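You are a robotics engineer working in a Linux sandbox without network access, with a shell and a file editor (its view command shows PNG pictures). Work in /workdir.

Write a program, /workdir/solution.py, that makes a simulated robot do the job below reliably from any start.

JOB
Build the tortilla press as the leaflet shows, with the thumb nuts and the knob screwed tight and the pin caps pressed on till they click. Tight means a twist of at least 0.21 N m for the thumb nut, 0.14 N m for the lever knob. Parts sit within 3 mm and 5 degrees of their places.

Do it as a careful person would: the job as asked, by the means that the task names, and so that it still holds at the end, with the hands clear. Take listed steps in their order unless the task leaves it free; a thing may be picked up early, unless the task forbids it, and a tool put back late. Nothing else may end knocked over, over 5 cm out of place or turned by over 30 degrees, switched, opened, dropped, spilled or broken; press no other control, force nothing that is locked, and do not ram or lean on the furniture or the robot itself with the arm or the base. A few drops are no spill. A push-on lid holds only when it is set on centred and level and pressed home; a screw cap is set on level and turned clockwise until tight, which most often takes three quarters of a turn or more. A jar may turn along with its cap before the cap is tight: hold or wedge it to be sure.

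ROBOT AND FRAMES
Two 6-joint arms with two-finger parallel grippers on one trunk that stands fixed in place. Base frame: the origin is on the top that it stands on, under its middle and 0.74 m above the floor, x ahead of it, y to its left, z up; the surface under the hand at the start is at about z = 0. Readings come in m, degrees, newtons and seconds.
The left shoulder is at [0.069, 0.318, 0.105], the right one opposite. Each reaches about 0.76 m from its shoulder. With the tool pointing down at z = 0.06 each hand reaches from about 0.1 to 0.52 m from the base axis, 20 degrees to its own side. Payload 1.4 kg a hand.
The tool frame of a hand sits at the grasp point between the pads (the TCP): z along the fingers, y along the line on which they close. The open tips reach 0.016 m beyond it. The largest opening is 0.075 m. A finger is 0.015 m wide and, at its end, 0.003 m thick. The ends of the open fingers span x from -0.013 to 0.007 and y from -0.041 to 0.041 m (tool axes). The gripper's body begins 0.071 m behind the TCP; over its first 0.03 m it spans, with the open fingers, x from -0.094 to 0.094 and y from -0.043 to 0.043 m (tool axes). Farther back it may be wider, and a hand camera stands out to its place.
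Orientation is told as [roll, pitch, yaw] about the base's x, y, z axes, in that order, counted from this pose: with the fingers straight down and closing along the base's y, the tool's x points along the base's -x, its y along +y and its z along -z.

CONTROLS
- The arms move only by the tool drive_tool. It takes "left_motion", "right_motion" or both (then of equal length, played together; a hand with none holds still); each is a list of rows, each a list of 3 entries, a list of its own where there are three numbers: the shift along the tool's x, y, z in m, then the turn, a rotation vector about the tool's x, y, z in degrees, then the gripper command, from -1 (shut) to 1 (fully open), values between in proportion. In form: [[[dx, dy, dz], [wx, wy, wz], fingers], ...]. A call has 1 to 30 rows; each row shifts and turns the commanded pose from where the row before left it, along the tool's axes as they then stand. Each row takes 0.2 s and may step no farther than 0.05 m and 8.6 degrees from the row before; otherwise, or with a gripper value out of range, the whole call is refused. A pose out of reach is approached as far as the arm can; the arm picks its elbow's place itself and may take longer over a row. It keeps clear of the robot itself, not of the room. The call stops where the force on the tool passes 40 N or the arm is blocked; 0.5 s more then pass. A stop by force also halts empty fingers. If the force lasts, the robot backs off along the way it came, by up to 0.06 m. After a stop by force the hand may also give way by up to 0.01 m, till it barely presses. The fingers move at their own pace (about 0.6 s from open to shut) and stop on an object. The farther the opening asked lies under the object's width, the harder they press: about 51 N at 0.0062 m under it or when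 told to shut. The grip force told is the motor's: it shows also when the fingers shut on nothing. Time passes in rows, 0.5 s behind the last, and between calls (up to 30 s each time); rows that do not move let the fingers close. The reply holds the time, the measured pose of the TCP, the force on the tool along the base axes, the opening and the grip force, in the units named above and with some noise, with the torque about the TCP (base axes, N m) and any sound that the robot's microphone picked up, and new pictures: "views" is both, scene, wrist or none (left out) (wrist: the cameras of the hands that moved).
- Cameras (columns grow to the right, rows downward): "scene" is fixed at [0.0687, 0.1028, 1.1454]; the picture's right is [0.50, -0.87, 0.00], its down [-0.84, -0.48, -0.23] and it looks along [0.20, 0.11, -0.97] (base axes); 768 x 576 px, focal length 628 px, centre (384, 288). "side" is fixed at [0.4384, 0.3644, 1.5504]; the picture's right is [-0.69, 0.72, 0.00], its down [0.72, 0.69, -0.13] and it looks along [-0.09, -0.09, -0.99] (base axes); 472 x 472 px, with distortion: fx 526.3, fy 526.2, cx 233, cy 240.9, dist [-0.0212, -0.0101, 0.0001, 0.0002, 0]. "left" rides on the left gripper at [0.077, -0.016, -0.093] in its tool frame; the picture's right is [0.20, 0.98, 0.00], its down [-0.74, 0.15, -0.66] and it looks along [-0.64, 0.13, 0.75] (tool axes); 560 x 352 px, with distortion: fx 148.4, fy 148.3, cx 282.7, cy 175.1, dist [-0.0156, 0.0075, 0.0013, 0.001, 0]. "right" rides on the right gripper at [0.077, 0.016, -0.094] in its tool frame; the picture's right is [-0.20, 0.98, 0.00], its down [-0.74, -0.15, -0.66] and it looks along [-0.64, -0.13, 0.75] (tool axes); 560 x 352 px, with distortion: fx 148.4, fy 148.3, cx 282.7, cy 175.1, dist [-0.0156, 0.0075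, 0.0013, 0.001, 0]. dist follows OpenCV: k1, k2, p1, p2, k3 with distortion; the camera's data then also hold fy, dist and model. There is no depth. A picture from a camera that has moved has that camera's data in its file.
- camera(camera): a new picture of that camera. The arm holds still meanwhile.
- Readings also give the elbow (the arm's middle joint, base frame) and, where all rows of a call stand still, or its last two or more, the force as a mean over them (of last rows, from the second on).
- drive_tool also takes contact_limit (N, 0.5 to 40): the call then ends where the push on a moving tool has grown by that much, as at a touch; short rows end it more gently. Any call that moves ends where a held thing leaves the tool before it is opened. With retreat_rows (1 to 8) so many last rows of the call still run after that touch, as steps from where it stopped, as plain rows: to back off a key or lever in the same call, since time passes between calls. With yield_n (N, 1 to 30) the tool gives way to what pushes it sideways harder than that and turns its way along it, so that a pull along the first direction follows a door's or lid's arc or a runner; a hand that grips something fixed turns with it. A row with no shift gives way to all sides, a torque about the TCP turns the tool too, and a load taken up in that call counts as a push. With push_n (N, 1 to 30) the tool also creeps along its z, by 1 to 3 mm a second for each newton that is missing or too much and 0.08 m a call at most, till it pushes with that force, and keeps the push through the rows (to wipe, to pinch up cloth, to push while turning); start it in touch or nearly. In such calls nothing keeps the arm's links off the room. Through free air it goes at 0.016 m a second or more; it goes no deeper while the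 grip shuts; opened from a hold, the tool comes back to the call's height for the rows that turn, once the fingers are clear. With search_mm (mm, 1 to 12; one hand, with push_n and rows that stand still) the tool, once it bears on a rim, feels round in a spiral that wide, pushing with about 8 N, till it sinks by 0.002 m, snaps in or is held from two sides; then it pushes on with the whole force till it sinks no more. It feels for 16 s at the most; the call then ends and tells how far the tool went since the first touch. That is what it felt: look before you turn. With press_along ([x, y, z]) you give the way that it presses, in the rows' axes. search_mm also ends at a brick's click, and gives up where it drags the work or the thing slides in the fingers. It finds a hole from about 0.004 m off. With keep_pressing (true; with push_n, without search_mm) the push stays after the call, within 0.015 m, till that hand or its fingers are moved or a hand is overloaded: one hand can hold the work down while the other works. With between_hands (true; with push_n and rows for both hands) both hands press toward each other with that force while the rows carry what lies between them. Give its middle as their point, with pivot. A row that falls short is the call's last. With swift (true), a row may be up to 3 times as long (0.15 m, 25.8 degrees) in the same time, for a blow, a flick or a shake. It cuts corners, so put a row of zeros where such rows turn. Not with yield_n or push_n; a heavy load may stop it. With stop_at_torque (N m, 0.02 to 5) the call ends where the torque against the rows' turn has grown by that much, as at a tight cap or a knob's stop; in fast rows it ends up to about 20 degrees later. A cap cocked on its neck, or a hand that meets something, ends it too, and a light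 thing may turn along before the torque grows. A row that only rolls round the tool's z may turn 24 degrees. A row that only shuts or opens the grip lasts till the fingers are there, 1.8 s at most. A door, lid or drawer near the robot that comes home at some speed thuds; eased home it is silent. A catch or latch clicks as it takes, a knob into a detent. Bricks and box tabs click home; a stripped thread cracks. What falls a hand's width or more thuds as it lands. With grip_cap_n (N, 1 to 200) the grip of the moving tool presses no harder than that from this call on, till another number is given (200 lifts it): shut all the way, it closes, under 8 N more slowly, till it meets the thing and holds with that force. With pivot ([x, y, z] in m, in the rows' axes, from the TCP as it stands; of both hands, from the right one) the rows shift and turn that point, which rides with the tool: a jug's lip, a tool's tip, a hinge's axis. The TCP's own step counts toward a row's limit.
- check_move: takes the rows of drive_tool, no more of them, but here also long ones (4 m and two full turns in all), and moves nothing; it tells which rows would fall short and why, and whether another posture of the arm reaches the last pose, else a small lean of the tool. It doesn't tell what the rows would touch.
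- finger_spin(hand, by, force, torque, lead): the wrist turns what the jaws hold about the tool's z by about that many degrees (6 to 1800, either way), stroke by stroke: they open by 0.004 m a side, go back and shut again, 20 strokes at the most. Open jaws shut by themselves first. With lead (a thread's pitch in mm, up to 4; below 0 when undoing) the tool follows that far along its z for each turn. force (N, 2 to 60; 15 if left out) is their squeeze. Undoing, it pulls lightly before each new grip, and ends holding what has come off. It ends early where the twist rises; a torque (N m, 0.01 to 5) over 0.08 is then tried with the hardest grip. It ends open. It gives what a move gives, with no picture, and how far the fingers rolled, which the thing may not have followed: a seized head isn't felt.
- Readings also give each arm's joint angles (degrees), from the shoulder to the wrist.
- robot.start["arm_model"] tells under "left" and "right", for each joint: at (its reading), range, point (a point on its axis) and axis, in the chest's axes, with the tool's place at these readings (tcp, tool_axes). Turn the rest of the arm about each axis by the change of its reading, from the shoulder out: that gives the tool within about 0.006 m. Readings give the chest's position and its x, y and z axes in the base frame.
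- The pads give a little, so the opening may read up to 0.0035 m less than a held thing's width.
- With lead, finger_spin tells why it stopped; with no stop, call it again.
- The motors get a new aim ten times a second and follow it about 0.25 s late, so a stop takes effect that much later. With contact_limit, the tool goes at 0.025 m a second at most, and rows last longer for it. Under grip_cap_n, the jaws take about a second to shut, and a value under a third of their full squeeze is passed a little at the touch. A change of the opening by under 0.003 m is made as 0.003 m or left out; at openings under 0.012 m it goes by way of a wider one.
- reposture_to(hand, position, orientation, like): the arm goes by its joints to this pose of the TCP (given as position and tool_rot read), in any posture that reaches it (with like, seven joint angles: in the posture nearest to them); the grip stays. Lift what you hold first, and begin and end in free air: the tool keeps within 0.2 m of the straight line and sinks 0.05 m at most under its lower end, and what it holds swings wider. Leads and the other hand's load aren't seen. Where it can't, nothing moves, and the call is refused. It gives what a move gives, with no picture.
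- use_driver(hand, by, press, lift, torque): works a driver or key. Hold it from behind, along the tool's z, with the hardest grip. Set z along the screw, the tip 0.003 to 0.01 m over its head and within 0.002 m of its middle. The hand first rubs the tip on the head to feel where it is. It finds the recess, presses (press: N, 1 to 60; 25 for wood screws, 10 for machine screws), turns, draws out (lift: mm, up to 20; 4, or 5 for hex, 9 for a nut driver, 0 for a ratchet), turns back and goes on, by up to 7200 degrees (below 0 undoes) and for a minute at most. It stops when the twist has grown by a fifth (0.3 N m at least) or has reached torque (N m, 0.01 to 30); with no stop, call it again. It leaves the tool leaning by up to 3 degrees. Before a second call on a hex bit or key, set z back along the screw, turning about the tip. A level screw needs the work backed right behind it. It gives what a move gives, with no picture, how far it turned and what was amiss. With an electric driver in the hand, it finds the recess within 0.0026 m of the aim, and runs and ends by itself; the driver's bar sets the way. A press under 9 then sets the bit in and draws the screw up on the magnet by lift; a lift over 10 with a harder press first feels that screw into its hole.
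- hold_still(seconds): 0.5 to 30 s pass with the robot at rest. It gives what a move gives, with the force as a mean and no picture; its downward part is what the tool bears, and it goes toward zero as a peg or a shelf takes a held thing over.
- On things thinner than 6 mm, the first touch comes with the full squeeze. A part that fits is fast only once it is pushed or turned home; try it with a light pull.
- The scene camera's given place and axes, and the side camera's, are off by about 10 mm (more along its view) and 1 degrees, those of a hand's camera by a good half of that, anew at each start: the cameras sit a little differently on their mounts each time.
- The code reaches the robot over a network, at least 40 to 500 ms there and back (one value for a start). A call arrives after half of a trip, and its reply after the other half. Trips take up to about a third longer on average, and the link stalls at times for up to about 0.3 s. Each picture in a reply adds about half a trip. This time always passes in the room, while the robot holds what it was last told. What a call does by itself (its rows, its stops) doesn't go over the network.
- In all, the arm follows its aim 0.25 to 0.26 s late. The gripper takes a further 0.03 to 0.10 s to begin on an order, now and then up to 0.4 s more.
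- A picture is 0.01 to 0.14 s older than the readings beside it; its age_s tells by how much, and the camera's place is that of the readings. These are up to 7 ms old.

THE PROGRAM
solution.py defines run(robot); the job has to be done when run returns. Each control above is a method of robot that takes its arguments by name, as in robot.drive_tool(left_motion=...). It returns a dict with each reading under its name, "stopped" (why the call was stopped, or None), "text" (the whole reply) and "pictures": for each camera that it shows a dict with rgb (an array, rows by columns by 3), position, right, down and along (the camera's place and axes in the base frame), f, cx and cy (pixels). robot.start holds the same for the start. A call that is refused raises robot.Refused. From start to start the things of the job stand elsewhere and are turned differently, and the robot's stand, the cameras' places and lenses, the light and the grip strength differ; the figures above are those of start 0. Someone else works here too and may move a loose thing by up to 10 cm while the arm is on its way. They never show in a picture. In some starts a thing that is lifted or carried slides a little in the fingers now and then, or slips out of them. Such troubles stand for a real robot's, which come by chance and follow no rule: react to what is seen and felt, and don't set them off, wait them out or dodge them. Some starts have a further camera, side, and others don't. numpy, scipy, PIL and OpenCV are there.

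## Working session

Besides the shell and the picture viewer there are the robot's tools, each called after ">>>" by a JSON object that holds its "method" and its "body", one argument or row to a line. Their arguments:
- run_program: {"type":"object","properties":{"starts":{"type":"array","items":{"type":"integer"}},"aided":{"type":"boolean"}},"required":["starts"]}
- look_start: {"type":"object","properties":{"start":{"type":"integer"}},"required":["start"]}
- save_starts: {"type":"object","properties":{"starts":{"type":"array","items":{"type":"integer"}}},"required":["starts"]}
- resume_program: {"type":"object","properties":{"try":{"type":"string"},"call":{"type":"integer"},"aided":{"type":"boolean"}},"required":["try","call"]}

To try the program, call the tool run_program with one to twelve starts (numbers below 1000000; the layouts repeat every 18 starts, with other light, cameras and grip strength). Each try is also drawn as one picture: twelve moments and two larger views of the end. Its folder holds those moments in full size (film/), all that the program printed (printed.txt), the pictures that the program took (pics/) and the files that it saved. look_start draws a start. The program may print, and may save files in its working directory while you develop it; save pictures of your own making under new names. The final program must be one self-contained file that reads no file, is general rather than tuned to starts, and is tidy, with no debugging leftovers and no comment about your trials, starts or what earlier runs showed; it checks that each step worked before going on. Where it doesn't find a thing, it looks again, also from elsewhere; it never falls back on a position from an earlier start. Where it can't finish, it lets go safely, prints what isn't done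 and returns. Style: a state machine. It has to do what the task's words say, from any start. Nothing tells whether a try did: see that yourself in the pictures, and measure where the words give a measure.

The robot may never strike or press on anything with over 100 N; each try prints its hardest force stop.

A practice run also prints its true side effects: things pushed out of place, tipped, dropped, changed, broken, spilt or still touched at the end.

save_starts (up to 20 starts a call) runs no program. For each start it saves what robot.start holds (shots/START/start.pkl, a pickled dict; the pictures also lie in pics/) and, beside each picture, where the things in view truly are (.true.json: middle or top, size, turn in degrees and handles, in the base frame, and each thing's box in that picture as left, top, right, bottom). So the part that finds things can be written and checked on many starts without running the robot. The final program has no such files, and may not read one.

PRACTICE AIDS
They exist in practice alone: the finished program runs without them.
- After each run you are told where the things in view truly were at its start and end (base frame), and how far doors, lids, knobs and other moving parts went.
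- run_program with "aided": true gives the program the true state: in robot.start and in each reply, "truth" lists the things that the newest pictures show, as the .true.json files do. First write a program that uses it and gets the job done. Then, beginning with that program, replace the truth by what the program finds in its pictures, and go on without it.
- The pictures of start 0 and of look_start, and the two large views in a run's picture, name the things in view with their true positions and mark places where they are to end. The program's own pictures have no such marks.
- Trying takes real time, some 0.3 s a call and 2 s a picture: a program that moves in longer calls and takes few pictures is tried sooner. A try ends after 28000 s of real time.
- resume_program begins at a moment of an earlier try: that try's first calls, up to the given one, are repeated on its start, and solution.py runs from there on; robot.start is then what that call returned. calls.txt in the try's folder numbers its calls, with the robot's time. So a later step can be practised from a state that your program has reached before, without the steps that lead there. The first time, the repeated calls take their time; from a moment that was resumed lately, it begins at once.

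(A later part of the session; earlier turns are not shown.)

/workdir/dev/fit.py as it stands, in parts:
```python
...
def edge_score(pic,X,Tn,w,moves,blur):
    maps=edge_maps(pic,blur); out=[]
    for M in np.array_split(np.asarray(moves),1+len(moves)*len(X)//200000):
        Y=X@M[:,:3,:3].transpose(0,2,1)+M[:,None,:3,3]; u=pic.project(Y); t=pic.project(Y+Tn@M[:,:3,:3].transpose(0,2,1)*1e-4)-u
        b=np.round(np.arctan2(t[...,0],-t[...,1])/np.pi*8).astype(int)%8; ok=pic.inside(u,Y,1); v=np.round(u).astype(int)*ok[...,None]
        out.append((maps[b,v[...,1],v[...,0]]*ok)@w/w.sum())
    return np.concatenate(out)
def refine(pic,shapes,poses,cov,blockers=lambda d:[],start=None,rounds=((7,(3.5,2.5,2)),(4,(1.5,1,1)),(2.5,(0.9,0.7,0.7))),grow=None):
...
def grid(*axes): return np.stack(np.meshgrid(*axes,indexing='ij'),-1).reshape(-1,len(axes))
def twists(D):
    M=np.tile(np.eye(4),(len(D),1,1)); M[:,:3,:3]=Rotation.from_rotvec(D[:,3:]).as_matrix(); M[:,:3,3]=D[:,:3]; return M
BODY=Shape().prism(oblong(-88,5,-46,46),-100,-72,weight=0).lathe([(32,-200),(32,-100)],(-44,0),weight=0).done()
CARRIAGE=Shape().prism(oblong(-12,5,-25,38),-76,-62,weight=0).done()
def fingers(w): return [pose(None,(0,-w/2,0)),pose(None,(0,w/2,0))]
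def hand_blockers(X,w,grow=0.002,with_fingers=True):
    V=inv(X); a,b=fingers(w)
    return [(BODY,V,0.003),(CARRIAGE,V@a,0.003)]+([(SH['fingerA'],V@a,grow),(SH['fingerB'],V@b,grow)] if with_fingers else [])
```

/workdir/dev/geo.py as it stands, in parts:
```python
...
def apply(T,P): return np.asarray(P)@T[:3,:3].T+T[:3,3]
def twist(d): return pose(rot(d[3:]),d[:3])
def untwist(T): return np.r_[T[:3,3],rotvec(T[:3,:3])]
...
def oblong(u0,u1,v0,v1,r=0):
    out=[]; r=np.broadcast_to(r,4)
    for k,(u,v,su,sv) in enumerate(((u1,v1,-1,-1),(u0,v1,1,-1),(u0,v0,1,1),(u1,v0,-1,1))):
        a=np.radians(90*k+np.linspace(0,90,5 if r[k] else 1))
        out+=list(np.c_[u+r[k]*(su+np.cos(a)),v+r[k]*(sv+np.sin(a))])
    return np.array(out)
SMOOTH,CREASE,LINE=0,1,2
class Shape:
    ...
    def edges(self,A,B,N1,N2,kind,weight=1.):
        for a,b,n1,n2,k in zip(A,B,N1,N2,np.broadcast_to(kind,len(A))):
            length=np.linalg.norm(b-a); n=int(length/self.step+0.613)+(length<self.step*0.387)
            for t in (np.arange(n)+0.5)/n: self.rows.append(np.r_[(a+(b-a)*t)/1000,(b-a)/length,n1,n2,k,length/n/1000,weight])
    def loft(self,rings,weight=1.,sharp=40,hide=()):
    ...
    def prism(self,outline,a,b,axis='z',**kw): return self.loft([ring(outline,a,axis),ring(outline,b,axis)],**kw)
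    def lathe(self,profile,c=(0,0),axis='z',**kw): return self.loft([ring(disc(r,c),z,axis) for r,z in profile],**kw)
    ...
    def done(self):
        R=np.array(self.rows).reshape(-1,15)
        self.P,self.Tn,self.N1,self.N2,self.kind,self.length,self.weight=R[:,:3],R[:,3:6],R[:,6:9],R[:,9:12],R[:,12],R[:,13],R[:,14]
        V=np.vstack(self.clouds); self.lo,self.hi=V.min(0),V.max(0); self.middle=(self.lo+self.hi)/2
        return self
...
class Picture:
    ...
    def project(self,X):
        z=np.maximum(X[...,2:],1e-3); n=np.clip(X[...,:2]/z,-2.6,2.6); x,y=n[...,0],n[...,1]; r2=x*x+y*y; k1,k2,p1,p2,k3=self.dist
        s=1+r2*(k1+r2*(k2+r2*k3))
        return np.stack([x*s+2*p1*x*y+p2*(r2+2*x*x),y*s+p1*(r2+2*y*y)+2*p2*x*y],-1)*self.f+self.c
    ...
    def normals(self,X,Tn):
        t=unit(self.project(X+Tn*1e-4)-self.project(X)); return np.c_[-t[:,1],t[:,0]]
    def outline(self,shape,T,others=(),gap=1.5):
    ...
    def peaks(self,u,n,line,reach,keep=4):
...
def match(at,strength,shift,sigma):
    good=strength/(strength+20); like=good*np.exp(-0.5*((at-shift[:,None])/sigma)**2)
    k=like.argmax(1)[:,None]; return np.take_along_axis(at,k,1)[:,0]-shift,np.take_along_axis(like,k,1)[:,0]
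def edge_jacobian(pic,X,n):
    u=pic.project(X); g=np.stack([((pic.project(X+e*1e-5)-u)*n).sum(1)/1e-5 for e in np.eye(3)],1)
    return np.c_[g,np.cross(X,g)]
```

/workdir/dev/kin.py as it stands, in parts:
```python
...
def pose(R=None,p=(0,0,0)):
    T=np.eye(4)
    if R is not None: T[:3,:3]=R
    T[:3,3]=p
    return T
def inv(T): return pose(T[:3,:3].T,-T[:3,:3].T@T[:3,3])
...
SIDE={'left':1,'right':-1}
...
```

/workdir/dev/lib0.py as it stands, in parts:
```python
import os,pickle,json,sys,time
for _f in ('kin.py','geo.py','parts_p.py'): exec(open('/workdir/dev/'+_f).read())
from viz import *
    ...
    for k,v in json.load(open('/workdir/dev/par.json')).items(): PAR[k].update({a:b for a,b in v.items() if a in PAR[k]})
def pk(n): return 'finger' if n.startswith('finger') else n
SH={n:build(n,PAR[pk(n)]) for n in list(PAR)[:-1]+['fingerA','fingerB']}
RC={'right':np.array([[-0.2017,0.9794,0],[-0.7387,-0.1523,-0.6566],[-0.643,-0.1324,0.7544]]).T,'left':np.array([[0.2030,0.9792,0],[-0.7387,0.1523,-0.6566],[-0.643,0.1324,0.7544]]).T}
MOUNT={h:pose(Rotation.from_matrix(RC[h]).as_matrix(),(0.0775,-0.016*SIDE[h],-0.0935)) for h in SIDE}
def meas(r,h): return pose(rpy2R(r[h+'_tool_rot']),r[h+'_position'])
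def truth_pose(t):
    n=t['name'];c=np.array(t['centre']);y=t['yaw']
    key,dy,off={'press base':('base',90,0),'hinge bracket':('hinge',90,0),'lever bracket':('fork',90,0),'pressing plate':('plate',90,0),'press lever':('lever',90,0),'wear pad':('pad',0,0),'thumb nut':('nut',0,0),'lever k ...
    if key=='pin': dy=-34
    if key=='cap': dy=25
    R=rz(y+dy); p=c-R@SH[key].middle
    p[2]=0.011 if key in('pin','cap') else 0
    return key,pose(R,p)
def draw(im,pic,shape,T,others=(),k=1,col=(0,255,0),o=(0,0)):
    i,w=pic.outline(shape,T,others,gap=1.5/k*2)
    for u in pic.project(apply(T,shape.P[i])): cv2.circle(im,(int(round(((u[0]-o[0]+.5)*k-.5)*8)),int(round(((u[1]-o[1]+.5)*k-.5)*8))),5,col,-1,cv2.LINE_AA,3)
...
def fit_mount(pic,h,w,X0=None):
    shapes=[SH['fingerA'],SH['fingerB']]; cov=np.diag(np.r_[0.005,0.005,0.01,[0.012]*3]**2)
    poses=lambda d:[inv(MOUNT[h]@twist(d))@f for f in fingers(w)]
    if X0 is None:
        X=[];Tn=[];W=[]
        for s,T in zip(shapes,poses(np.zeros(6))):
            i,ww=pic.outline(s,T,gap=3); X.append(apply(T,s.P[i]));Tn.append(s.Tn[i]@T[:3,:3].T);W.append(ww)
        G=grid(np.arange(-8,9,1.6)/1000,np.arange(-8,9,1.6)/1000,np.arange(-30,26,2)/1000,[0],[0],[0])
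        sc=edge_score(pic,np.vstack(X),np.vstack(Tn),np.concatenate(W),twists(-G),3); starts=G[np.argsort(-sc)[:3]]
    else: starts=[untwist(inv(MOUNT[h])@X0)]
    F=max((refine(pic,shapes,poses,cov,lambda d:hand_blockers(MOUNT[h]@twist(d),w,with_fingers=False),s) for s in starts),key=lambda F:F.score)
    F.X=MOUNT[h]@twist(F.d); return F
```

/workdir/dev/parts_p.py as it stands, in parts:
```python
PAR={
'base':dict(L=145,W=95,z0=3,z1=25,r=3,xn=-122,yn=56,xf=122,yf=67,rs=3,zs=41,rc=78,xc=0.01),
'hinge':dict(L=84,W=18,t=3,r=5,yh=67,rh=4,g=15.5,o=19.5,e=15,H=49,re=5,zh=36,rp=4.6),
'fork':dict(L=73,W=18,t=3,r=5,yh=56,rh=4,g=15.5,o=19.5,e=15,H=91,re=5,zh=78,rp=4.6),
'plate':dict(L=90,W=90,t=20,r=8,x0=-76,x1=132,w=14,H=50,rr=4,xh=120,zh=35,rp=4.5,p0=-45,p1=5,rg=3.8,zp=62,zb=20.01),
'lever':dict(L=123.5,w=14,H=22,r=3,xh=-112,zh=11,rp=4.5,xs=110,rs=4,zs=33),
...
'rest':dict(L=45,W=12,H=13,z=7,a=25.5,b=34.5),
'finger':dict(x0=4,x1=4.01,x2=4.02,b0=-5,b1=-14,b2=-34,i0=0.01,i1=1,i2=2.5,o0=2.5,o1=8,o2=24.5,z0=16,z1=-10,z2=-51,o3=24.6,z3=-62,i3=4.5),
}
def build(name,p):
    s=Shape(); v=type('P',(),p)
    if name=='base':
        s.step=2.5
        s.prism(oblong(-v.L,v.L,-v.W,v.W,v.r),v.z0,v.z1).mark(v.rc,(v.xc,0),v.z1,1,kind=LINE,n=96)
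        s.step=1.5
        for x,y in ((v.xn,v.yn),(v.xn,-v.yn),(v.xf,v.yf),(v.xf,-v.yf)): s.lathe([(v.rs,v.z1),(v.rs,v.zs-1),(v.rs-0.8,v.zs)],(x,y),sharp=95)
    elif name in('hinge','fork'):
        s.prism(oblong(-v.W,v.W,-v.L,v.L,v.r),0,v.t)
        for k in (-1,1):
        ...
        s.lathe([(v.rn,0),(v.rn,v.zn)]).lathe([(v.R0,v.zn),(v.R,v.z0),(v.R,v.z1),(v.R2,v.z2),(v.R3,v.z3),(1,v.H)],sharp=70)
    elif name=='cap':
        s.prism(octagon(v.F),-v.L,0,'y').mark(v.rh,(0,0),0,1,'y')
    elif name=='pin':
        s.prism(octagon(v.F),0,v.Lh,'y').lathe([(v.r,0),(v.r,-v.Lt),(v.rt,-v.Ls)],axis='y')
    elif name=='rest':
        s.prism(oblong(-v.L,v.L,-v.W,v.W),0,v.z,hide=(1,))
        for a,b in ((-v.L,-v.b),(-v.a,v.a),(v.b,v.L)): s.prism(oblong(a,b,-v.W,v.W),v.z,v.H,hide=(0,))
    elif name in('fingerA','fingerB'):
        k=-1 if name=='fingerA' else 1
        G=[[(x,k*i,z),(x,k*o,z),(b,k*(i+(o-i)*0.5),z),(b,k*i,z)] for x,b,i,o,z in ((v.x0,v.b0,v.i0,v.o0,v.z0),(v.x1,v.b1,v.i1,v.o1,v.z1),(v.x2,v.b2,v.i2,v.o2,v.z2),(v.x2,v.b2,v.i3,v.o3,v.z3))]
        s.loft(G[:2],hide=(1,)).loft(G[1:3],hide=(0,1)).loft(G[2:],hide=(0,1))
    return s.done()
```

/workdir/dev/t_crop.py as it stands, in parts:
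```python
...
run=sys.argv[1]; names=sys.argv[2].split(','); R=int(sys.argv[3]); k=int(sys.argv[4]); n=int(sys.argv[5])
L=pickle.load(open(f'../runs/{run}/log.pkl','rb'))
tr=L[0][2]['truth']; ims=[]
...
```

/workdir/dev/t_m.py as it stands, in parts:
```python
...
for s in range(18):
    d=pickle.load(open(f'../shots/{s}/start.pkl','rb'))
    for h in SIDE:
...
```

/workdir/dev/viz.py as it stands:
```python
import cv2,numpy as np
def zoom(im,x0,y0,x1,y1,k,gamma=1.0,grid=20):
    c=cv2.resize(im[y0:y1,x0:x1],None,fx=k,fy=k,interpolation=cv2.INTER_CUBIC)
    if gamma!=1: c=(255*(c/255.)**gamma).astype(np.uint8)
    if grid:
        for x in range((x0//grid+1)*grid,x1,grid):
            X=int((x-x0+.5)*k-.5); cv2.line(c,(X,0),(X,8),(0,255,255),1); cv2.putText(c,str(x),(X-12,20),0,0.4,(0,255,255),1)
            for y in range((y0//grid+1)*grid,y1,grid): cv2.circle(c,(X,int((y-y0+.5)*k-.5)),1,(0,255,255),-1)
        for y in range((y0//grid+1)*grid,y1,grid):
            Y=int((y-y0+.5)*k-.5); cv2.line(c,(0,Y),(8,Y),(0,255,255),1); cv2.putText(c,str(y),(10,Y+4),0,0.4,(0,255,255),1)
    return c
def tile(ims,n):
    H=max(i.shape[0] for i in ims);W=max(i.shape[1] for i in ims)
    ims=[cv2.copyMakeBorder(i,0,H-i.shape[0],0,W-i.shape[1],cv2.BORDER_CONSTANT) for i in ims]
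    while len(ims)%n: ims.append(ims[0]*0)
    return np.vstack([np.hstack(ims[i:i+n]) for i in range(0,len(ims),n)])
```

View /workdir/tmp/a.png

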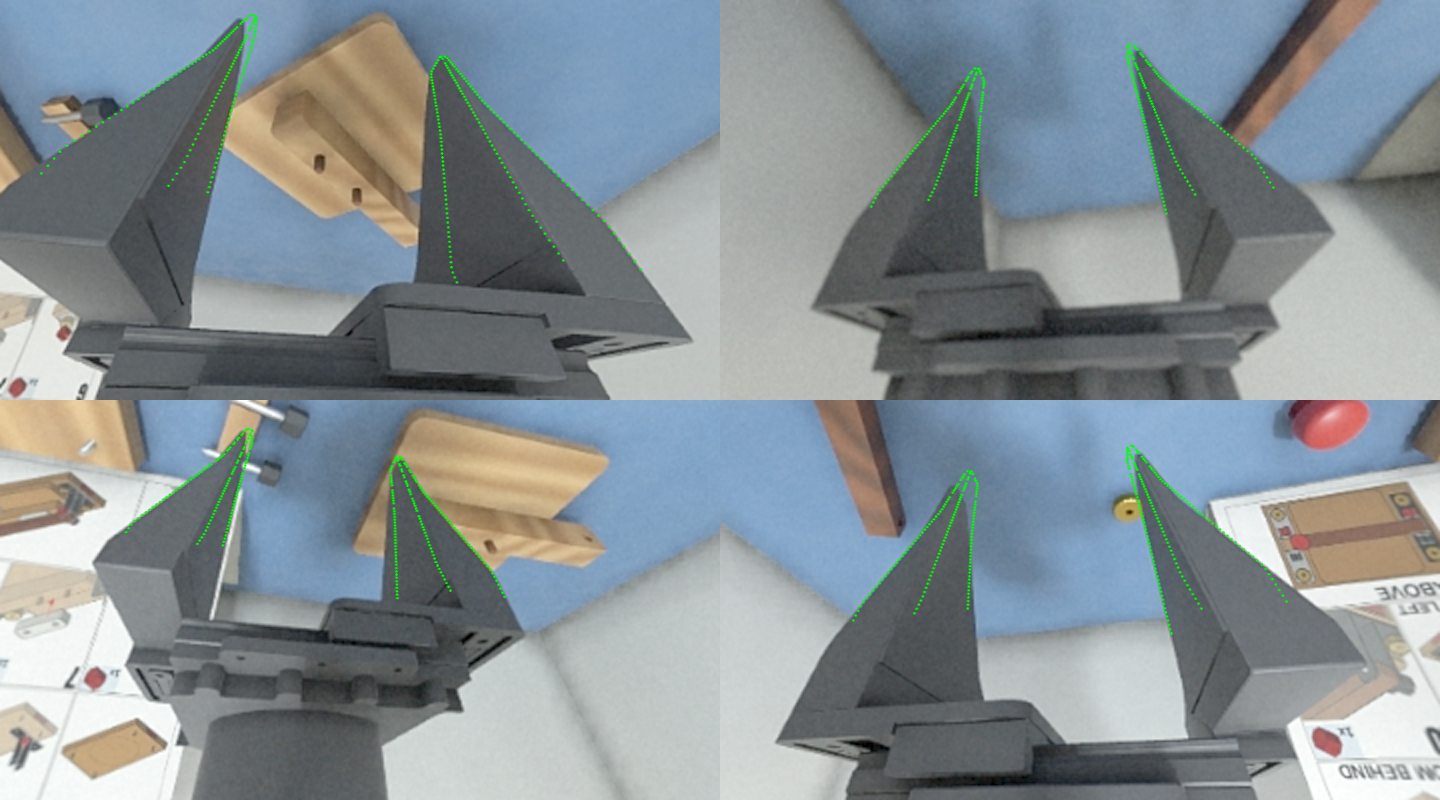

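```bash
cd /workdir/dev; python3 - <<'E'
s=open('parts_p.py').read()
a=s.index("'finger':dict");b=s.index("}\ndef build")
s=s[:a]+"'finger':dict(x0=4,x1=4.01,x2=4.02,o0=2.5,o1=8,o2=24,o3=24.1,z0=15.5,z1=-11,z2=-51,z3=-61,i0=0.01,i1=0.2,i2=1,b0=1,b1=-6,b2=-36,za=16,zb=13,zc=-50),\n"+s[b:]
a=s.index("        G=[[(x,k*i");b=s.index("    return s.done()")
s=s[:a]+"""        outer=np.array([(v.x0,k*v.o0,v.z0),(v.x1,k*v.o1,v.z1),(v.x2,k*v.o2,v.z2),(v.x2,k*v.o3,v.z3)]); inner=np.array([(v.b0,k*v.i0,v.za),(v.b1,k*v.i1,v.zb),(v.b2,k*v.i2,v.zc)])
        for G in (outer,np.vstack([outer[:1],inner])):
            N=np.tile([1.,0,0],(len(G)-1,1)); s.edges(G[:-1],G[1:],N,N,CREASE)
        s.clouds.append(outer/1000)
"""+s[b:]
open('parts_p.py','w').write(s)
s=open('fit.py').read()
a=s.index("BODY=Shape")
s=s[:a]+"""BODY=Shape().prism(oblong(-88,5,-46,46),-100,-72,weight=0).lathe([(32,-200),(32,-100)],(-44,0),weight=0).done()
def jaw(k):
    s=Shape(); G=[[(4.5,0,z),(4.5,k*o,z),(b,k*o,z),(b,0,z)] for z,o,b in ((16,2.5,-6),(-11,8,-19),(-51,24,-38),(-72,24,-48))]
    for i in range(3): s.loft(G[i:i+2],weight=0)
    return s.prism(oblong(-12,5,*sorted((k*24,-k*38))),-76,-64,weight=0).done()
JAWS=[jaw(-1),jaw(1)]
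def fingers(w): return [pose(None,(0,-w/2,0)),pose(None,(0,w/2,0))]
def hand_blockers(X,w,grow=0.002,with_fingers=True):
    V=inv(X)
    return [(BODY,V,0.003)]+([(s,V@f,grow) for s,f in zip(JAWS,fingers(w))] if with_fingers else [])
"""
open('fit.py','w').write(s)
E
cat > t_m2.py <<'E'
from lib0 import *
L=pickle.load(open('../runs/005_start4/log.pkl','rb'))
P=[(r['right_width'],Picture(r['pictures']['right'])) for n,k,r in L[1:] if 'right' in r.get('pictures',{})]
X=MOUNT['right'].copy(); X[:3,3]=[0.0755,0.017,-0.082]; ims=[]
for w,pic in P[:3:2]:
  F=fit_mount(pic,'right',w); G=fit_mount(pic,'right',w,X); print(F.X[:3,3],F.score,G.X[:3,3],G.score)
  for Y in (X,F.X):
    im=zoom(pic.rgb[:,:,::-1],120,130,480,330,2,0.6,0)
    for n,f in zip(('fingerA','fingerB'),fingers(w)): draw(im,pic,SH[n],inv(Y)@f,hand_blockers(Y,w,with_fingers=False),2,o=(120,130))
    ims.append(im)
cv2.imwrite('../tmp/a.png',tile(ims,2))
E
python3 t_m2.py
```

```text
[ 0.0797  0.0164 -0.0916] 0.42148729481827785 [ 0.0794  0.0165 -0.0906] 0.4212937851849354
[ 0.076   0.0172 -0.0836] 0.4724713716312938 [ 0.076   0.0172 -0.0836] 0.470313641136511
```

View /workdir/tmp/a.png

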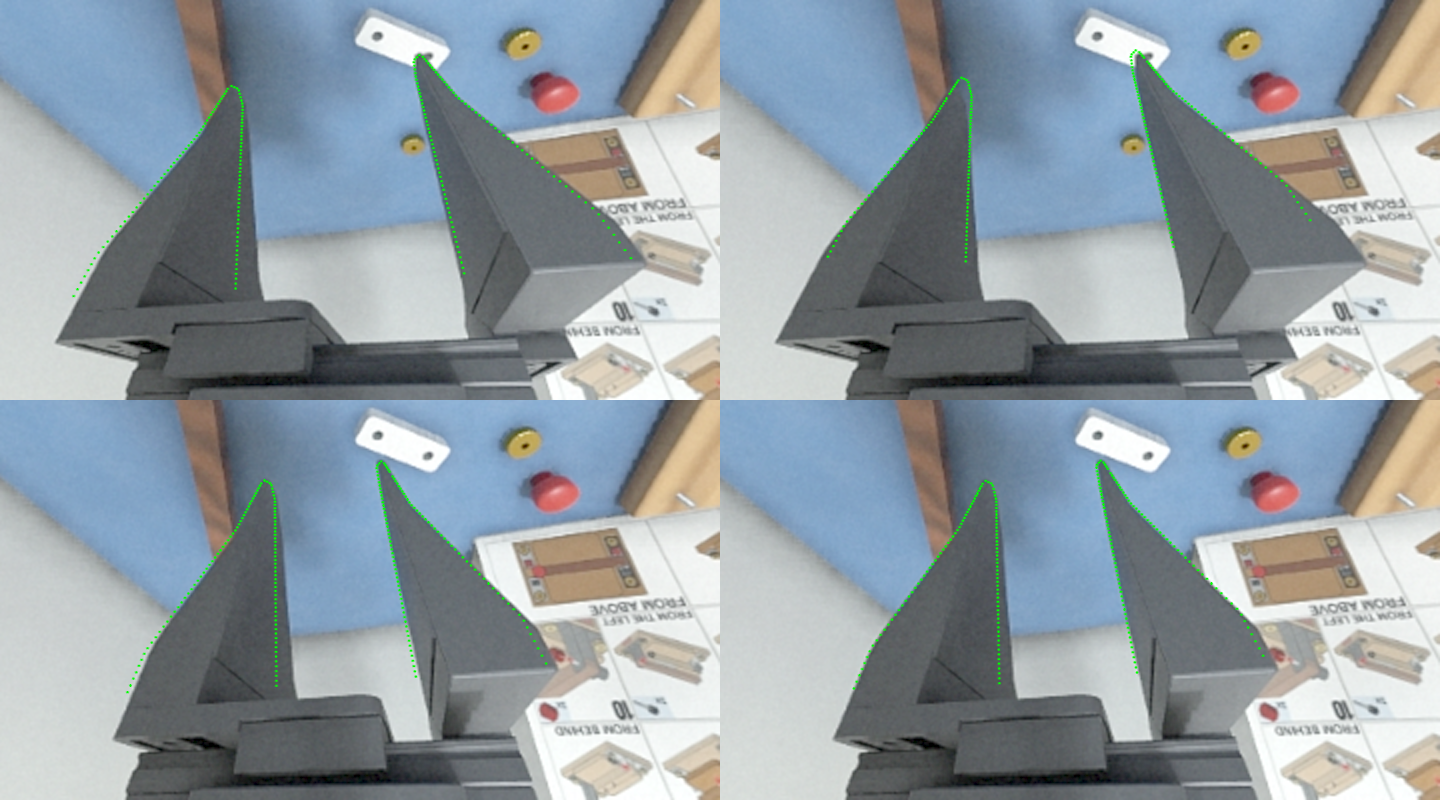

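```bash
cd /workdir/dev; python3 - <<'E'
s=open('parts_p.py').read()
a=s.index("'finger':dict");b=s.index("}\ndef build")
s=s[:a]+"""'carrier':dict(x0=4,x1=4.01,x2=4.02,x3=4,o0=2.5,o1=8,o2=23,o3=23.1,z0=15.5,z1=-11,z2=-50,z3=-67,i0=0.01,i1=0.2,i2=-4,b0=1,b1=-6,b2=-45,za=16,zb=13,zc=-45),
'runner':dict(x0=4,x1=4.01,x2=4.02,x3=4,o0=2.5,o1=8,o2=25,o3=25.1,z0=15.5,z1=-11,z2=-54,z3=-61,i0=0.01,i1=0.2,i2=3,b0=1,b1=-6,b2=-40,za=16,zb=13,zc=-45),
"""+s[b:]
s=s.replace("    elif name in('fingerA','fingerB'):\n        k=-1 if name=='fingerA' else 1\n","    elif name[:-1] in('carrier','runner'):\n        k=-1 if name[-1]=='-' else 1\n").replace("(v.x2,k*v.o3,v.z3)","(v.x3,k*v.o3,v.z3)")
open('parts_p.py','w').write(s)
s=open('lib0.py').read()
s=s.replace("def pk(n): return 'finger' if n.startswith('finger') else n","def pk(n): return n.strip('+-')\nFN={'right':['carrier-','runner+'],'left':['runner-','carrier+']}").replace("list(PAR)[:-1]+['fingerA','fingerB']","list(PAR)[:-2]+FN['left']+FN['right']").replace("shapes=[SH['fingerA'],SH['fingerB']]","shapes=[SH[n] for n in FN[h]]")
s+='''
def shape_jac(n,keys):
    out={}
    for k in keys:
        for eps in (1e-3,-1e-3):
            s=build(n,{**PAR[pk(n)],k:PAR[pk(n)][k]+eps})
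            if s.P.shape==SH[n].P.shape and np.abs(s.P-SH[n].P).max()<1e-4: out[k]=(s.P-SH[n].P)/eps; break
    return out
def save_par(): json.dump(PAR,open('/workdir/dev/par.json','w'))
def rebuild():
    for n in SH: SH[n]=build(n,PAR[pk(n)])
'''
open('lib0.py','w').write(s)
E
cat > t_ba_f.py <<'E'
from lib0 import *
obs=[]
for run in ('005_start4','007_start4','007_start13','008_start4','008_start13'):
    L=pickle.load(open(f'../runs/{run}/log.pkl','rb')); s=int(run.split('start')[1])
    for i,(n,k,r) in enumerate(L[1:]):
        for h in SIDE:
            if h in r.get('pictures',{}) and r[h+'_width']>0.04 and (k.get('tag')=='sweep' or (run[:3]=='005' and i<6) or (k.get('tag') and i%12==0)): obs.append(((s,h),r[h+'_width'],Picture(r['pictures'][h])))
for s in range(18):
    d=pickle.load(open(f'../shots/{s}/start.pkl','rb'))
    for h in SIDE: obs.append(((s,h),0.075,Picture(d['pictures'][h])))
X={}
for key,w,pic in obs:
    if key not in X: X[key]=fit_mount(pic,key[1],w).X
keys=list(X); pars=[(n,k) for n in ('carrier','runner') for k in PAR[n]]; P0={p:PAR[p[0]][p[1]] for p in pars}
for it,sig in enumerate([3,3,2,2,1.5,1.5,1,1,1,0.7,0.7,0.7,0.7]):
    JS={n:shape_jac(n,PAR[pk(n)]) for n in FN['left']+FN['right']}
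    n=6*len(keys)+len(pars); H=np.zeros((n,n)); g=np.zeros(n); tot=[]
    for key,w,pic in obs:
        for nm,f in zip(FN[key[1]],fingers(w)):
            s=SH[nm]; T=inv(X[key])@f; i,ww=pic.outline(s,T); Y=apply(T,s.P[i]); nn=pic.normals(Y,s.Tn[i]@T[:3,:3].T); Jx=edge_jacobian(pic,Y,nn)
            r,like=match(*pic.peaks(pic.project(Y),nn,i<0,2*sig+1),np.zeros(len(i)),sig)
            J=np.zeros((len(i),n)); c=6*keys.index(key); J[:,c:c+6]=-Jx
            for k,dP in JS[nm].items(): J[:,6*len(keys)+pars.index((pk(nm),k))]=(Jx[:,:3]*(dP[i]@T[:3,:3].T)).sum(1)
            W=ww*like/max(sig,0.7)**2; H+=J.T@(J*W[:,None]); g+=J.T@(W*r); tot.append((like.mean(),np.sqrt((W*r*r).sum()/W.sum())))
    for j,key in enumerate(keys):
        p=1/np.r_[0.005,0.005,0.012,[0.008]*3]**2; H[6*j:6*j+6,6*j:6*j+6]+=np.diag(p); g[6*j:6*j+6]-=p*untwist(inv(MOUNT[key[1]])@X[key])
    for j,p in enumerate(pars):
        sd=0.1 if p[1] in('za','x0') else 1.5 if p[1] in('z3','zc') else 4; j+=6*len(keys); H[j,j]+=1/sd**2; g[j]-=(PAR[p[0]][p[1]]-P0[p])/sd**2
    d=np.linalg.solve(H,g)
    for j,key in enumerate(keys): X[key]=X[key]@twist(d[6*j:6*j+6])
    for j,p in enumerate(pars): PAR[p[0]][p[1]]+=d[6*len(keys)+j]
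    rebuild(); print(it,np.mean(tot,0))
    if it in(5,8):
        for key in keys:
            w,pic=[(w,p) for k,w,p in obs if k==key][0]; a=fit_mount(pic,key[1],w); b=fit_mount(pic,key[1],w,X[key])
            if a.score>b.score+0.02: X[key]=a.X
for n in ('carrier','runner'): print({k:round(v,1) for k,v in PAR[n].items()})
D=np.array([untwist(inv(MOUNT[k[1]])@X[k]) for k in keys])*np.r_[[1000]*3,[57.3]*3]; print(D.mean(0),D.std(0)); print(D[:4].round(1),keys[:4])
save_par(); pickle.dump(X,open('mounts.pkl','wb'))
ims=[]
for key,w,pic in [obs[2],obs[-36],obs[-28],obs[-15]]:
    im=zoom(pic.rgb[:,:,::-1],120,130,480,330,2,0.6,0)
    for n,f in zip(FN[key[1]],fingers(w)): draw(im,pic,SH[n],inv(X[key])@f,[],2,o=(120,130))
    ims.append(im)
cv2.imwrite('../tmp/a.png',tile(ims,2))
E
rm -f par.json; time python3 t_ba_f.py
```

```text
0 [0.6155 0.9173]
1 [0.6562 0.3214]
2 [0.6551 0.2056]
3 [0.654  0.1871]
4 [0.6505 0.174 ]
5 [0.6483 0.1659]
6 [0.6434 0.1556]
7 [0.6438 0.1481]
8 [0.6435 0.1478]
9 [0.6335 0.1414]
10 [0.6333 0.1377]
11 [0.6327 0.1369]
12 [0.6313 0.1361]
{'x0': np.float64(4.0), 'x1': np.float64(4.9), 'x2': np.float64(4.6), 'x3': np.float64(3.8), 'o0': np.float64(2.7), 'o1': np.float64(7.2), 'o2': np.float64(23.0), 'o3': np.float64(23.9), 'z0': np.float64(17.6), 'z1': np.float64(-12.5), 'z2': np.float64(-49.3), 'z3': np.float64(-67.0), 'i0': np.float64(0.4), 'i1': np.float64(-0.1), 'i2': np.float64(2.6), 'b0': np.float64(0.8), 'b1': np.float64(-8.5), 'b2': np.float64(-58.4), 'za': np.float64(16.0), 'zb': np.float64(13.4), 'zc': np.float64(-43.3)}
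{'x0': np.float64(4.0), 'x1': np.float64(4.8), 'x2': np.float64(5.1), 'x3': np.float64(5.1), 'o0': np.float64(2.1), 'o1': np.float64(7.7), 'o2': np.float64(25.0), 'o3': np.float64(25.0), 'z0': np.float64(20.5), 'z1': np.float64(-12.9), 'z2': np.float64(-55.0), 'z3': np.float64(-61.0), 'i0': np.float64(0.4), 'i1': np.float64(0.2), 'i2': np.float64(2.7), 'b0': np.float64(-1.6), 'b1': np.float64(-14.7), 'b2': np.float64(-56.8), 'za': np.float64(16.0), 'zb': np.float64(6.6), 'zc': np.float64(-43.0)}
[ 0.2635  1.5788 -0.3695 -0.0532  0.1941  0.0227] [3.168  4.3127 8.018  0.2471 0.2961 0.3204]
[[  1.4  -5.6   8.6   0.2  -0.1   0.5]
 [  0.8   7.7 -13.4   0.1   0.3   0. ]
 [ -6.5  -1.6 -13.   -0.3   0.7  -0.3]
 [ -3.    4.3  -3.1  -0.5  -0.2  -0.5]] [(4, 'right'), (4, 'left'), (13, 'left'), (13, 'right')]
real	0m23.107s
user	0m25.770s
sys	0m1.482s
```

View /workdir/tmp/a.png

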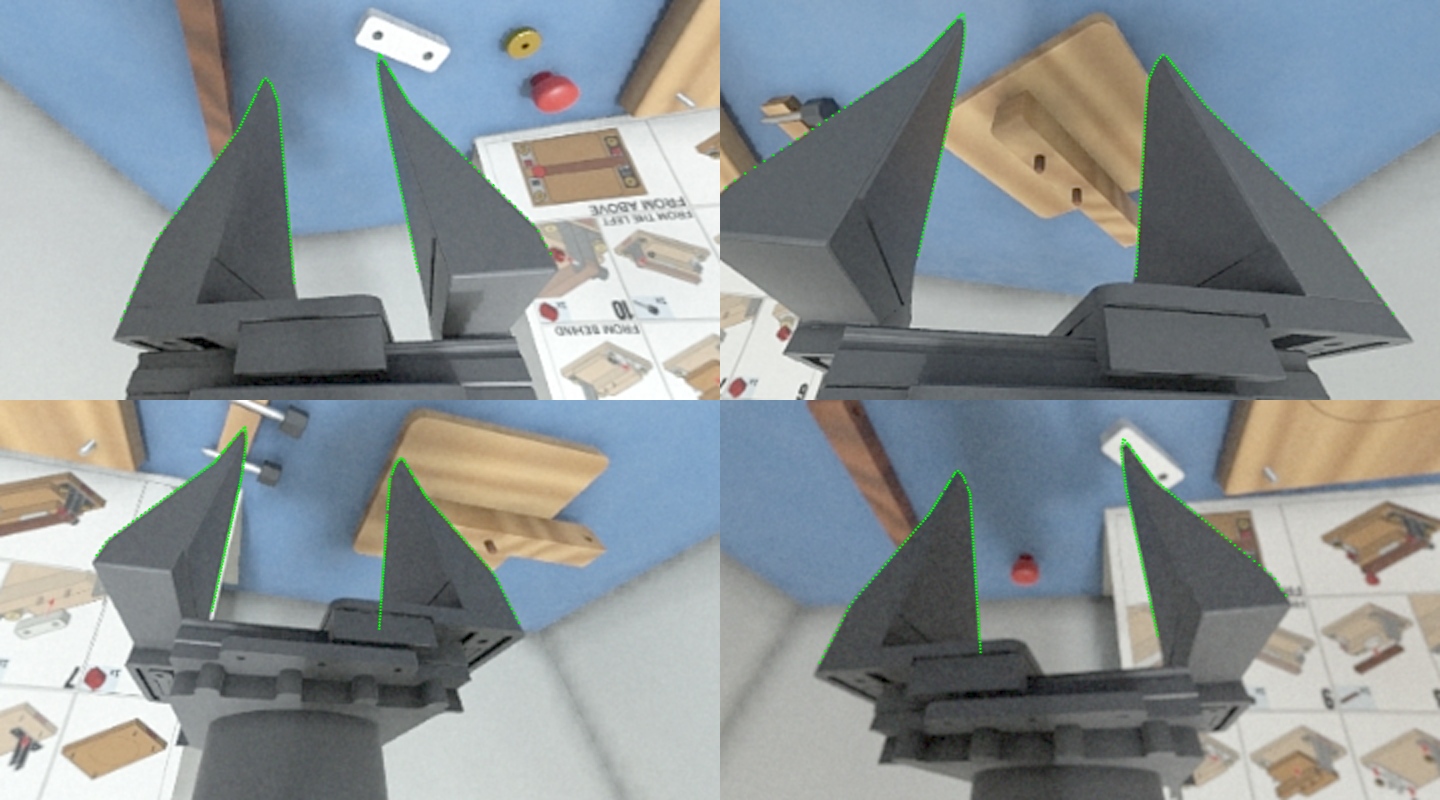

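```bash
cd /workdir/dev
sed -i 's/for z,o,b in ((16,2.5,-6),(-11,8,-19),(-51,24,-38),(-72,24,-48))/for z,o,b in ((16,2.5,-8),(-12,7.5,-31),(-51,24,-64),(-72,24,-80))/; s/G=\[\[(4.5,0,z),(4.5,k\*o,z),(b,k\*o,z),(b,0,z)\]/G=[[(4.5,0,z),(4.5,k*o,z),(b,k*o*0.6,z),(b,0,z)]/' fit.py
sed -i "s/if key=='cap': dy=25/if key=='cap': dy=30/" lib0.py
python3 - <<'E'
import json
P=json.load(open('par.json')); P['base'].update(xn=-116,xf=121,rc=82,xc=3); P['plate'].update(p0=-37,p1=11); json.dump(P,open('par.json','w'))
E
cat > t_cam.py <<'E'
from lib0 import *
XM=pickle.load(open('mounts.pkl','rb')); out=[]
for run in ('007_start4','007_start13','008_start4','008_start13'):
    L=pickle.load(open(f'../runs/{run}/log.pkl','rb')); s=int(run.split('start')[1])
    for i,(n,k,r) in enumerate(L):
        if not k.get('tag') or k['tag']=='sweep': continue
        h=list(r['pictures'])[0]; pic=Picture(r['pictures'][h]); X=XM[s,h]; w=r[h+'_width']; C=meas(r,h)@X
        objs=[truth_pose(t)+((s,t['name'],tuple(t['centre'])),) for t in r['truth']]
        shapes=[SH[o[0]] for o in objs]; poses=lambda d:[inv(C@twist(d))@o[1] for o in objs]; bl=hand_blockers(X,w)
        Y=[];Tn=[];W=[]
        for sh,T in zip(shapes,poses(np.zeros(6))):
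            j,ww=pic.outline(sh,T,bl,gap=5); Y.append(apply(T,sh.P[j]));Tn.append(sh.Tn[j]@T[:3,:3].T);W.append(ww)
        G=grid([-0.008,0,0.008],[-0.008,0,0.008],[-0.006,0.006],*[np.radians(np.arange(-7,7.1,1.4))]*2,np.radians([-4,-2,0,2,4]))
        sc=edge_score(pic,np.vstack(Y),np.vstack(Tn),np.concatenate(W),twists(-G),3); starts=G[np.argsort(-sc)[[0,3,9]]]
        cov=np.diag(np.r_[[0.01]*3,[0.06]*3]**2)
        F=max((refine(pic,shapes,poses,cov,lambda d:bl,st) for st in starts),key=lambda F:F.score)
        out.append(dict(run=run,i=i,s=s,h=h,C=C@twist(F.d),objs=objs,tag=k['tag'],score=F.score,w=w,r={a:b for a,b in r.items() if a not in('pictures','text')},pic=r['pictures'][h]))
pickle.dump(out,open('cams.pkl','wb'))
print(np.round([o['score'] for o in out],2))
E
export OMP_NUM_THREADS=1 OPENBLAS_NUM_THREADS=1; time python3 t_cam.py
```

```text
Traceback (most recent call last):
  File "/workdir/dev/t_cam.py", line 8, in <module>
    objs=[truth_pose(t)+((s,t['name'],tuple(t['centre'])),) for t in r['truth']]
          ~~~~~~~~~~^^^
  File "/workdir/dev/lib0.py", line 15, in truth_pose
    key,dy,off={'press base':('base',90,0),'hinge bracket':('hinge',90,0),'lever bracket':('fork',90,0),'pressing plate':('plate',90,0),'press lever':('lever',90,0),'wear pad':('pad',0,0),'thumb nut':('nut',0,0),'lever knob':('knob',0,0),'pin cap':('cap',0,0),'pivot pin':('pin',0,0),'pin rest':('rest',90,0)}[n]
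               ~~~~~~~~~~~~~~~~~~~~~~~~~~~~~~~~~~~~~~~~~~~~~~~~~~~~~~~~~~~~~~~~~~~~~~~~~~~~~~~~~~~~~~~~~~~~~~~~~~~~~~~~~~~~~~~~~~~~~~~~~~~~~~~~~~~~~~~~~~~~~~~~~~~~~~~~~~~~~~~~~~~~~~~~~~~~~~~~~~~~~~~~~~~~~~~~~~~~~~~~~~~~~~~~~~~~~~~~~~~~~~~~~~~~~~~~~~~~~~~~~~~~~~~~~~~~~~~~~~~~~~~~~~~~~~~~~~~~~~~~~~~~~~~~~~~~~~^^^
KeyError: 'tortilla press leaflet'

real	2m25.430s
user	2m22.851s
sys	0m2.519s
```

```bash
cd /workdir/dev; export OMP_NUM_THREADS=1 OPENBLAS_NUM_THREADS=1; sed -i "s/for t in r\['truth'\]\]/for t in r['truth'] if 'leaflet' not in t['name']]/; s/gap=5)/gap=12)/; s/\[\[0,3,9\]\]/[[0,6]]/" t_cam.py; python3 - <<'E'
import pickle
S=set()
for run in ('007_start4','007_start13','008_start4','008_start13'):
    for n,k,r in pickle.load(open(f'../runs/{run}/log.pkl','rb')):
        for t in r.get('truth',[]):
            if t['name'] not in ('press base','hinge bracket','lever bracket','pressing plate','press lever','wear pad','thumb nut','lever knob','pin cap','pivot pin','pin rest'): S.add(run+str({a:b for a,b in t.items() if a!='box'}))
print(S)
E
python3 -m cProfile -s tottime t_cam.py | head -40
```

```text
{"008_start13{'name': 'tortilla press leaflet', 'centre': [0.645, 0.064, 0.133], 'size': [0.42, 0.193, 0.265], 'yaw': -90.0, 'tilt': 0, 'foot_top_z': [0.0, 0.265]}", "008_start4{'name': 'tortilla press leaflet', 'centre': [0.625, 0.03, 0.133], 'size': [0.42, 0.193, 0.265], 'yaw': -89.0, 'tilt': 0, 'foot_top_z': [0.0, 0.265]}"}
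[0.47 0.5  0.48 0.43 0.44 0.45 0.42 0.44 0.47 0.45 0.43 0.45 0.43 0.44 0.51 0.43 0.45 0.4  0.45 0.43 0.4  0.43 0.38 0.58 0.44 0.45 0.6  0.62 0.6  0.58 0.45 0.42 0.49
 0.46 0.46 0.52 0.41 0.53 0.48 0.57 0.58 0.48 0.42 0.45 0.41 0.39 0.33 0.43 0.47 0.56 0.37 0.41 0.39 0.4  0.34 0.38 0.39 0.32 0.38 0.44 0.4  0.37 0.37 0.37 0.35 0.35
 0.37 0.37 0.42 0.38 0.38 0.45 0.41 0.41 0.39 0.4  0.26 0.46 0.29 0.37 0.42 0.5  0.56 0.37 0.48 0.54 0.43 0.43 0.46 0.34 0.34 0.35 0.36 0.37 0.72 0.46 0.48 0.48 0.45
 0.48 0.46 0.48 0.51 0.5  0.49 0.49 0.57 0.5  0.53 0.45 0.43 0.49 0.44 0.48 0.48 0.5  0.47 0.46 0.41 0.41 0.35 0.44 0.34 0.38 0.46 0.48 0.53 0.5  0.46 0.39 0.41 0.41
 0.38 0.36 0.36 0.43 0.45 0.45 0.41 0.54 0.41 0.42 0.44 0.37 0.45 0.48 0.45 0.48 0.48 0.46 0.42 0.37 0.39 0.34 0.44 0.52 0.4  0.37 0.35 0.38 0.43 0.45 0.31 0.33 0.35
 0.33 0.36 0.32 0.33 0.35 0.38 0.36 0.38 0.38 0.38 0.34 0.35 0.32 0.35 0.33 0.36 0.36 0.35 0.36 0.33]
         35026014 function calls (34152675 primitive calls) in 126.528 seconds

   Ordered by: internal time

   ncalls  tottime  percall  cumtime  percall filename:lineno(function)
   169990   36.569    0.000   41.251    0.000 <string>:71(project)
      185   18.534    0.100   78.398    0.424 <string>:13(edge_score)
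  1547288   17.999    0.000   17.999    0.000 {method 'reduce' of 'numpy.ufunc' objects}
   349072    9.064    0.000   17.015    0.000 <string>:56(hides)
    22856    5.961    0.000   18.229    0.001 <string>:79(inside)
   187929    2.428    0.000    2.570    0.000 shape_base.py:380(stack)
    20713    2.392    0.000   27.696    0.001 <string>:84(outline)
     3330    2.046    0.001    2.046    0.001 {remap}
      370    1.775    0.005   44.278    0.120 <string>:20(refine)
   191813    1.573    0.000    1.573    0.000 _methods.py:98(_clip)
      185    1.403    0.008    4.761    0.026 <string>:1(edge_maps)
   494248    1.384    0.000    2.957    0.000 <string>:14(inv)
   393685    1.276    0.000    3.707    0.000 _linalg.py:2623(norm)
   369785    1.257    0.000    1.306    0.000 <string>:2(apply)
     1110    1.243    0.001    5.731    0.005 <string>:94(peaks)
    88747    1.188    0.000    1.650    0.000 _index_tricks_impl.py:344(__getitem__)
   751131    1.169    0.000    1.626    0.000 _twodim_base_impl.py:176(eye)
    20713    1.029    0.000    1.760    0.000 <string>:53(facing)
    51763    0.998    0.000    0.998    0.000 {method 'astype' of 'numpy.ndarray' objects}
   909161    0.993    0.000    3.382    0.000 numeric.py:680(flatnonzero)
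     2220    0.879    0.000    0.879    0.000 {GaussianBlur}
   130936    0.831    0.000    0.831    0.000 {Rodrigues}
   625371    0.763    0.000    2.156    0.000 <string>:9(pose)
     4287    0.747    0.000    0.747    0.000 {method 'round' of 'numpy.ndarray' objects}
     4440    0.626    0.000    2.760    0.001 <string>:96(<genexpr>)
   909161    0.610    0.000    1.084    0.000 fromnumeric.py:1904(ravel)
  1128674    0.563    0.000    3.743    0.000 fromnumeric.py:51(_wrapfunc)
     7955    0.414    0.000    2.861    0.000 t_cam.py:9(<lambda>)
  1101891    0.401    0.000    0.401    0.000 {built-in method numpy.zeros}
```

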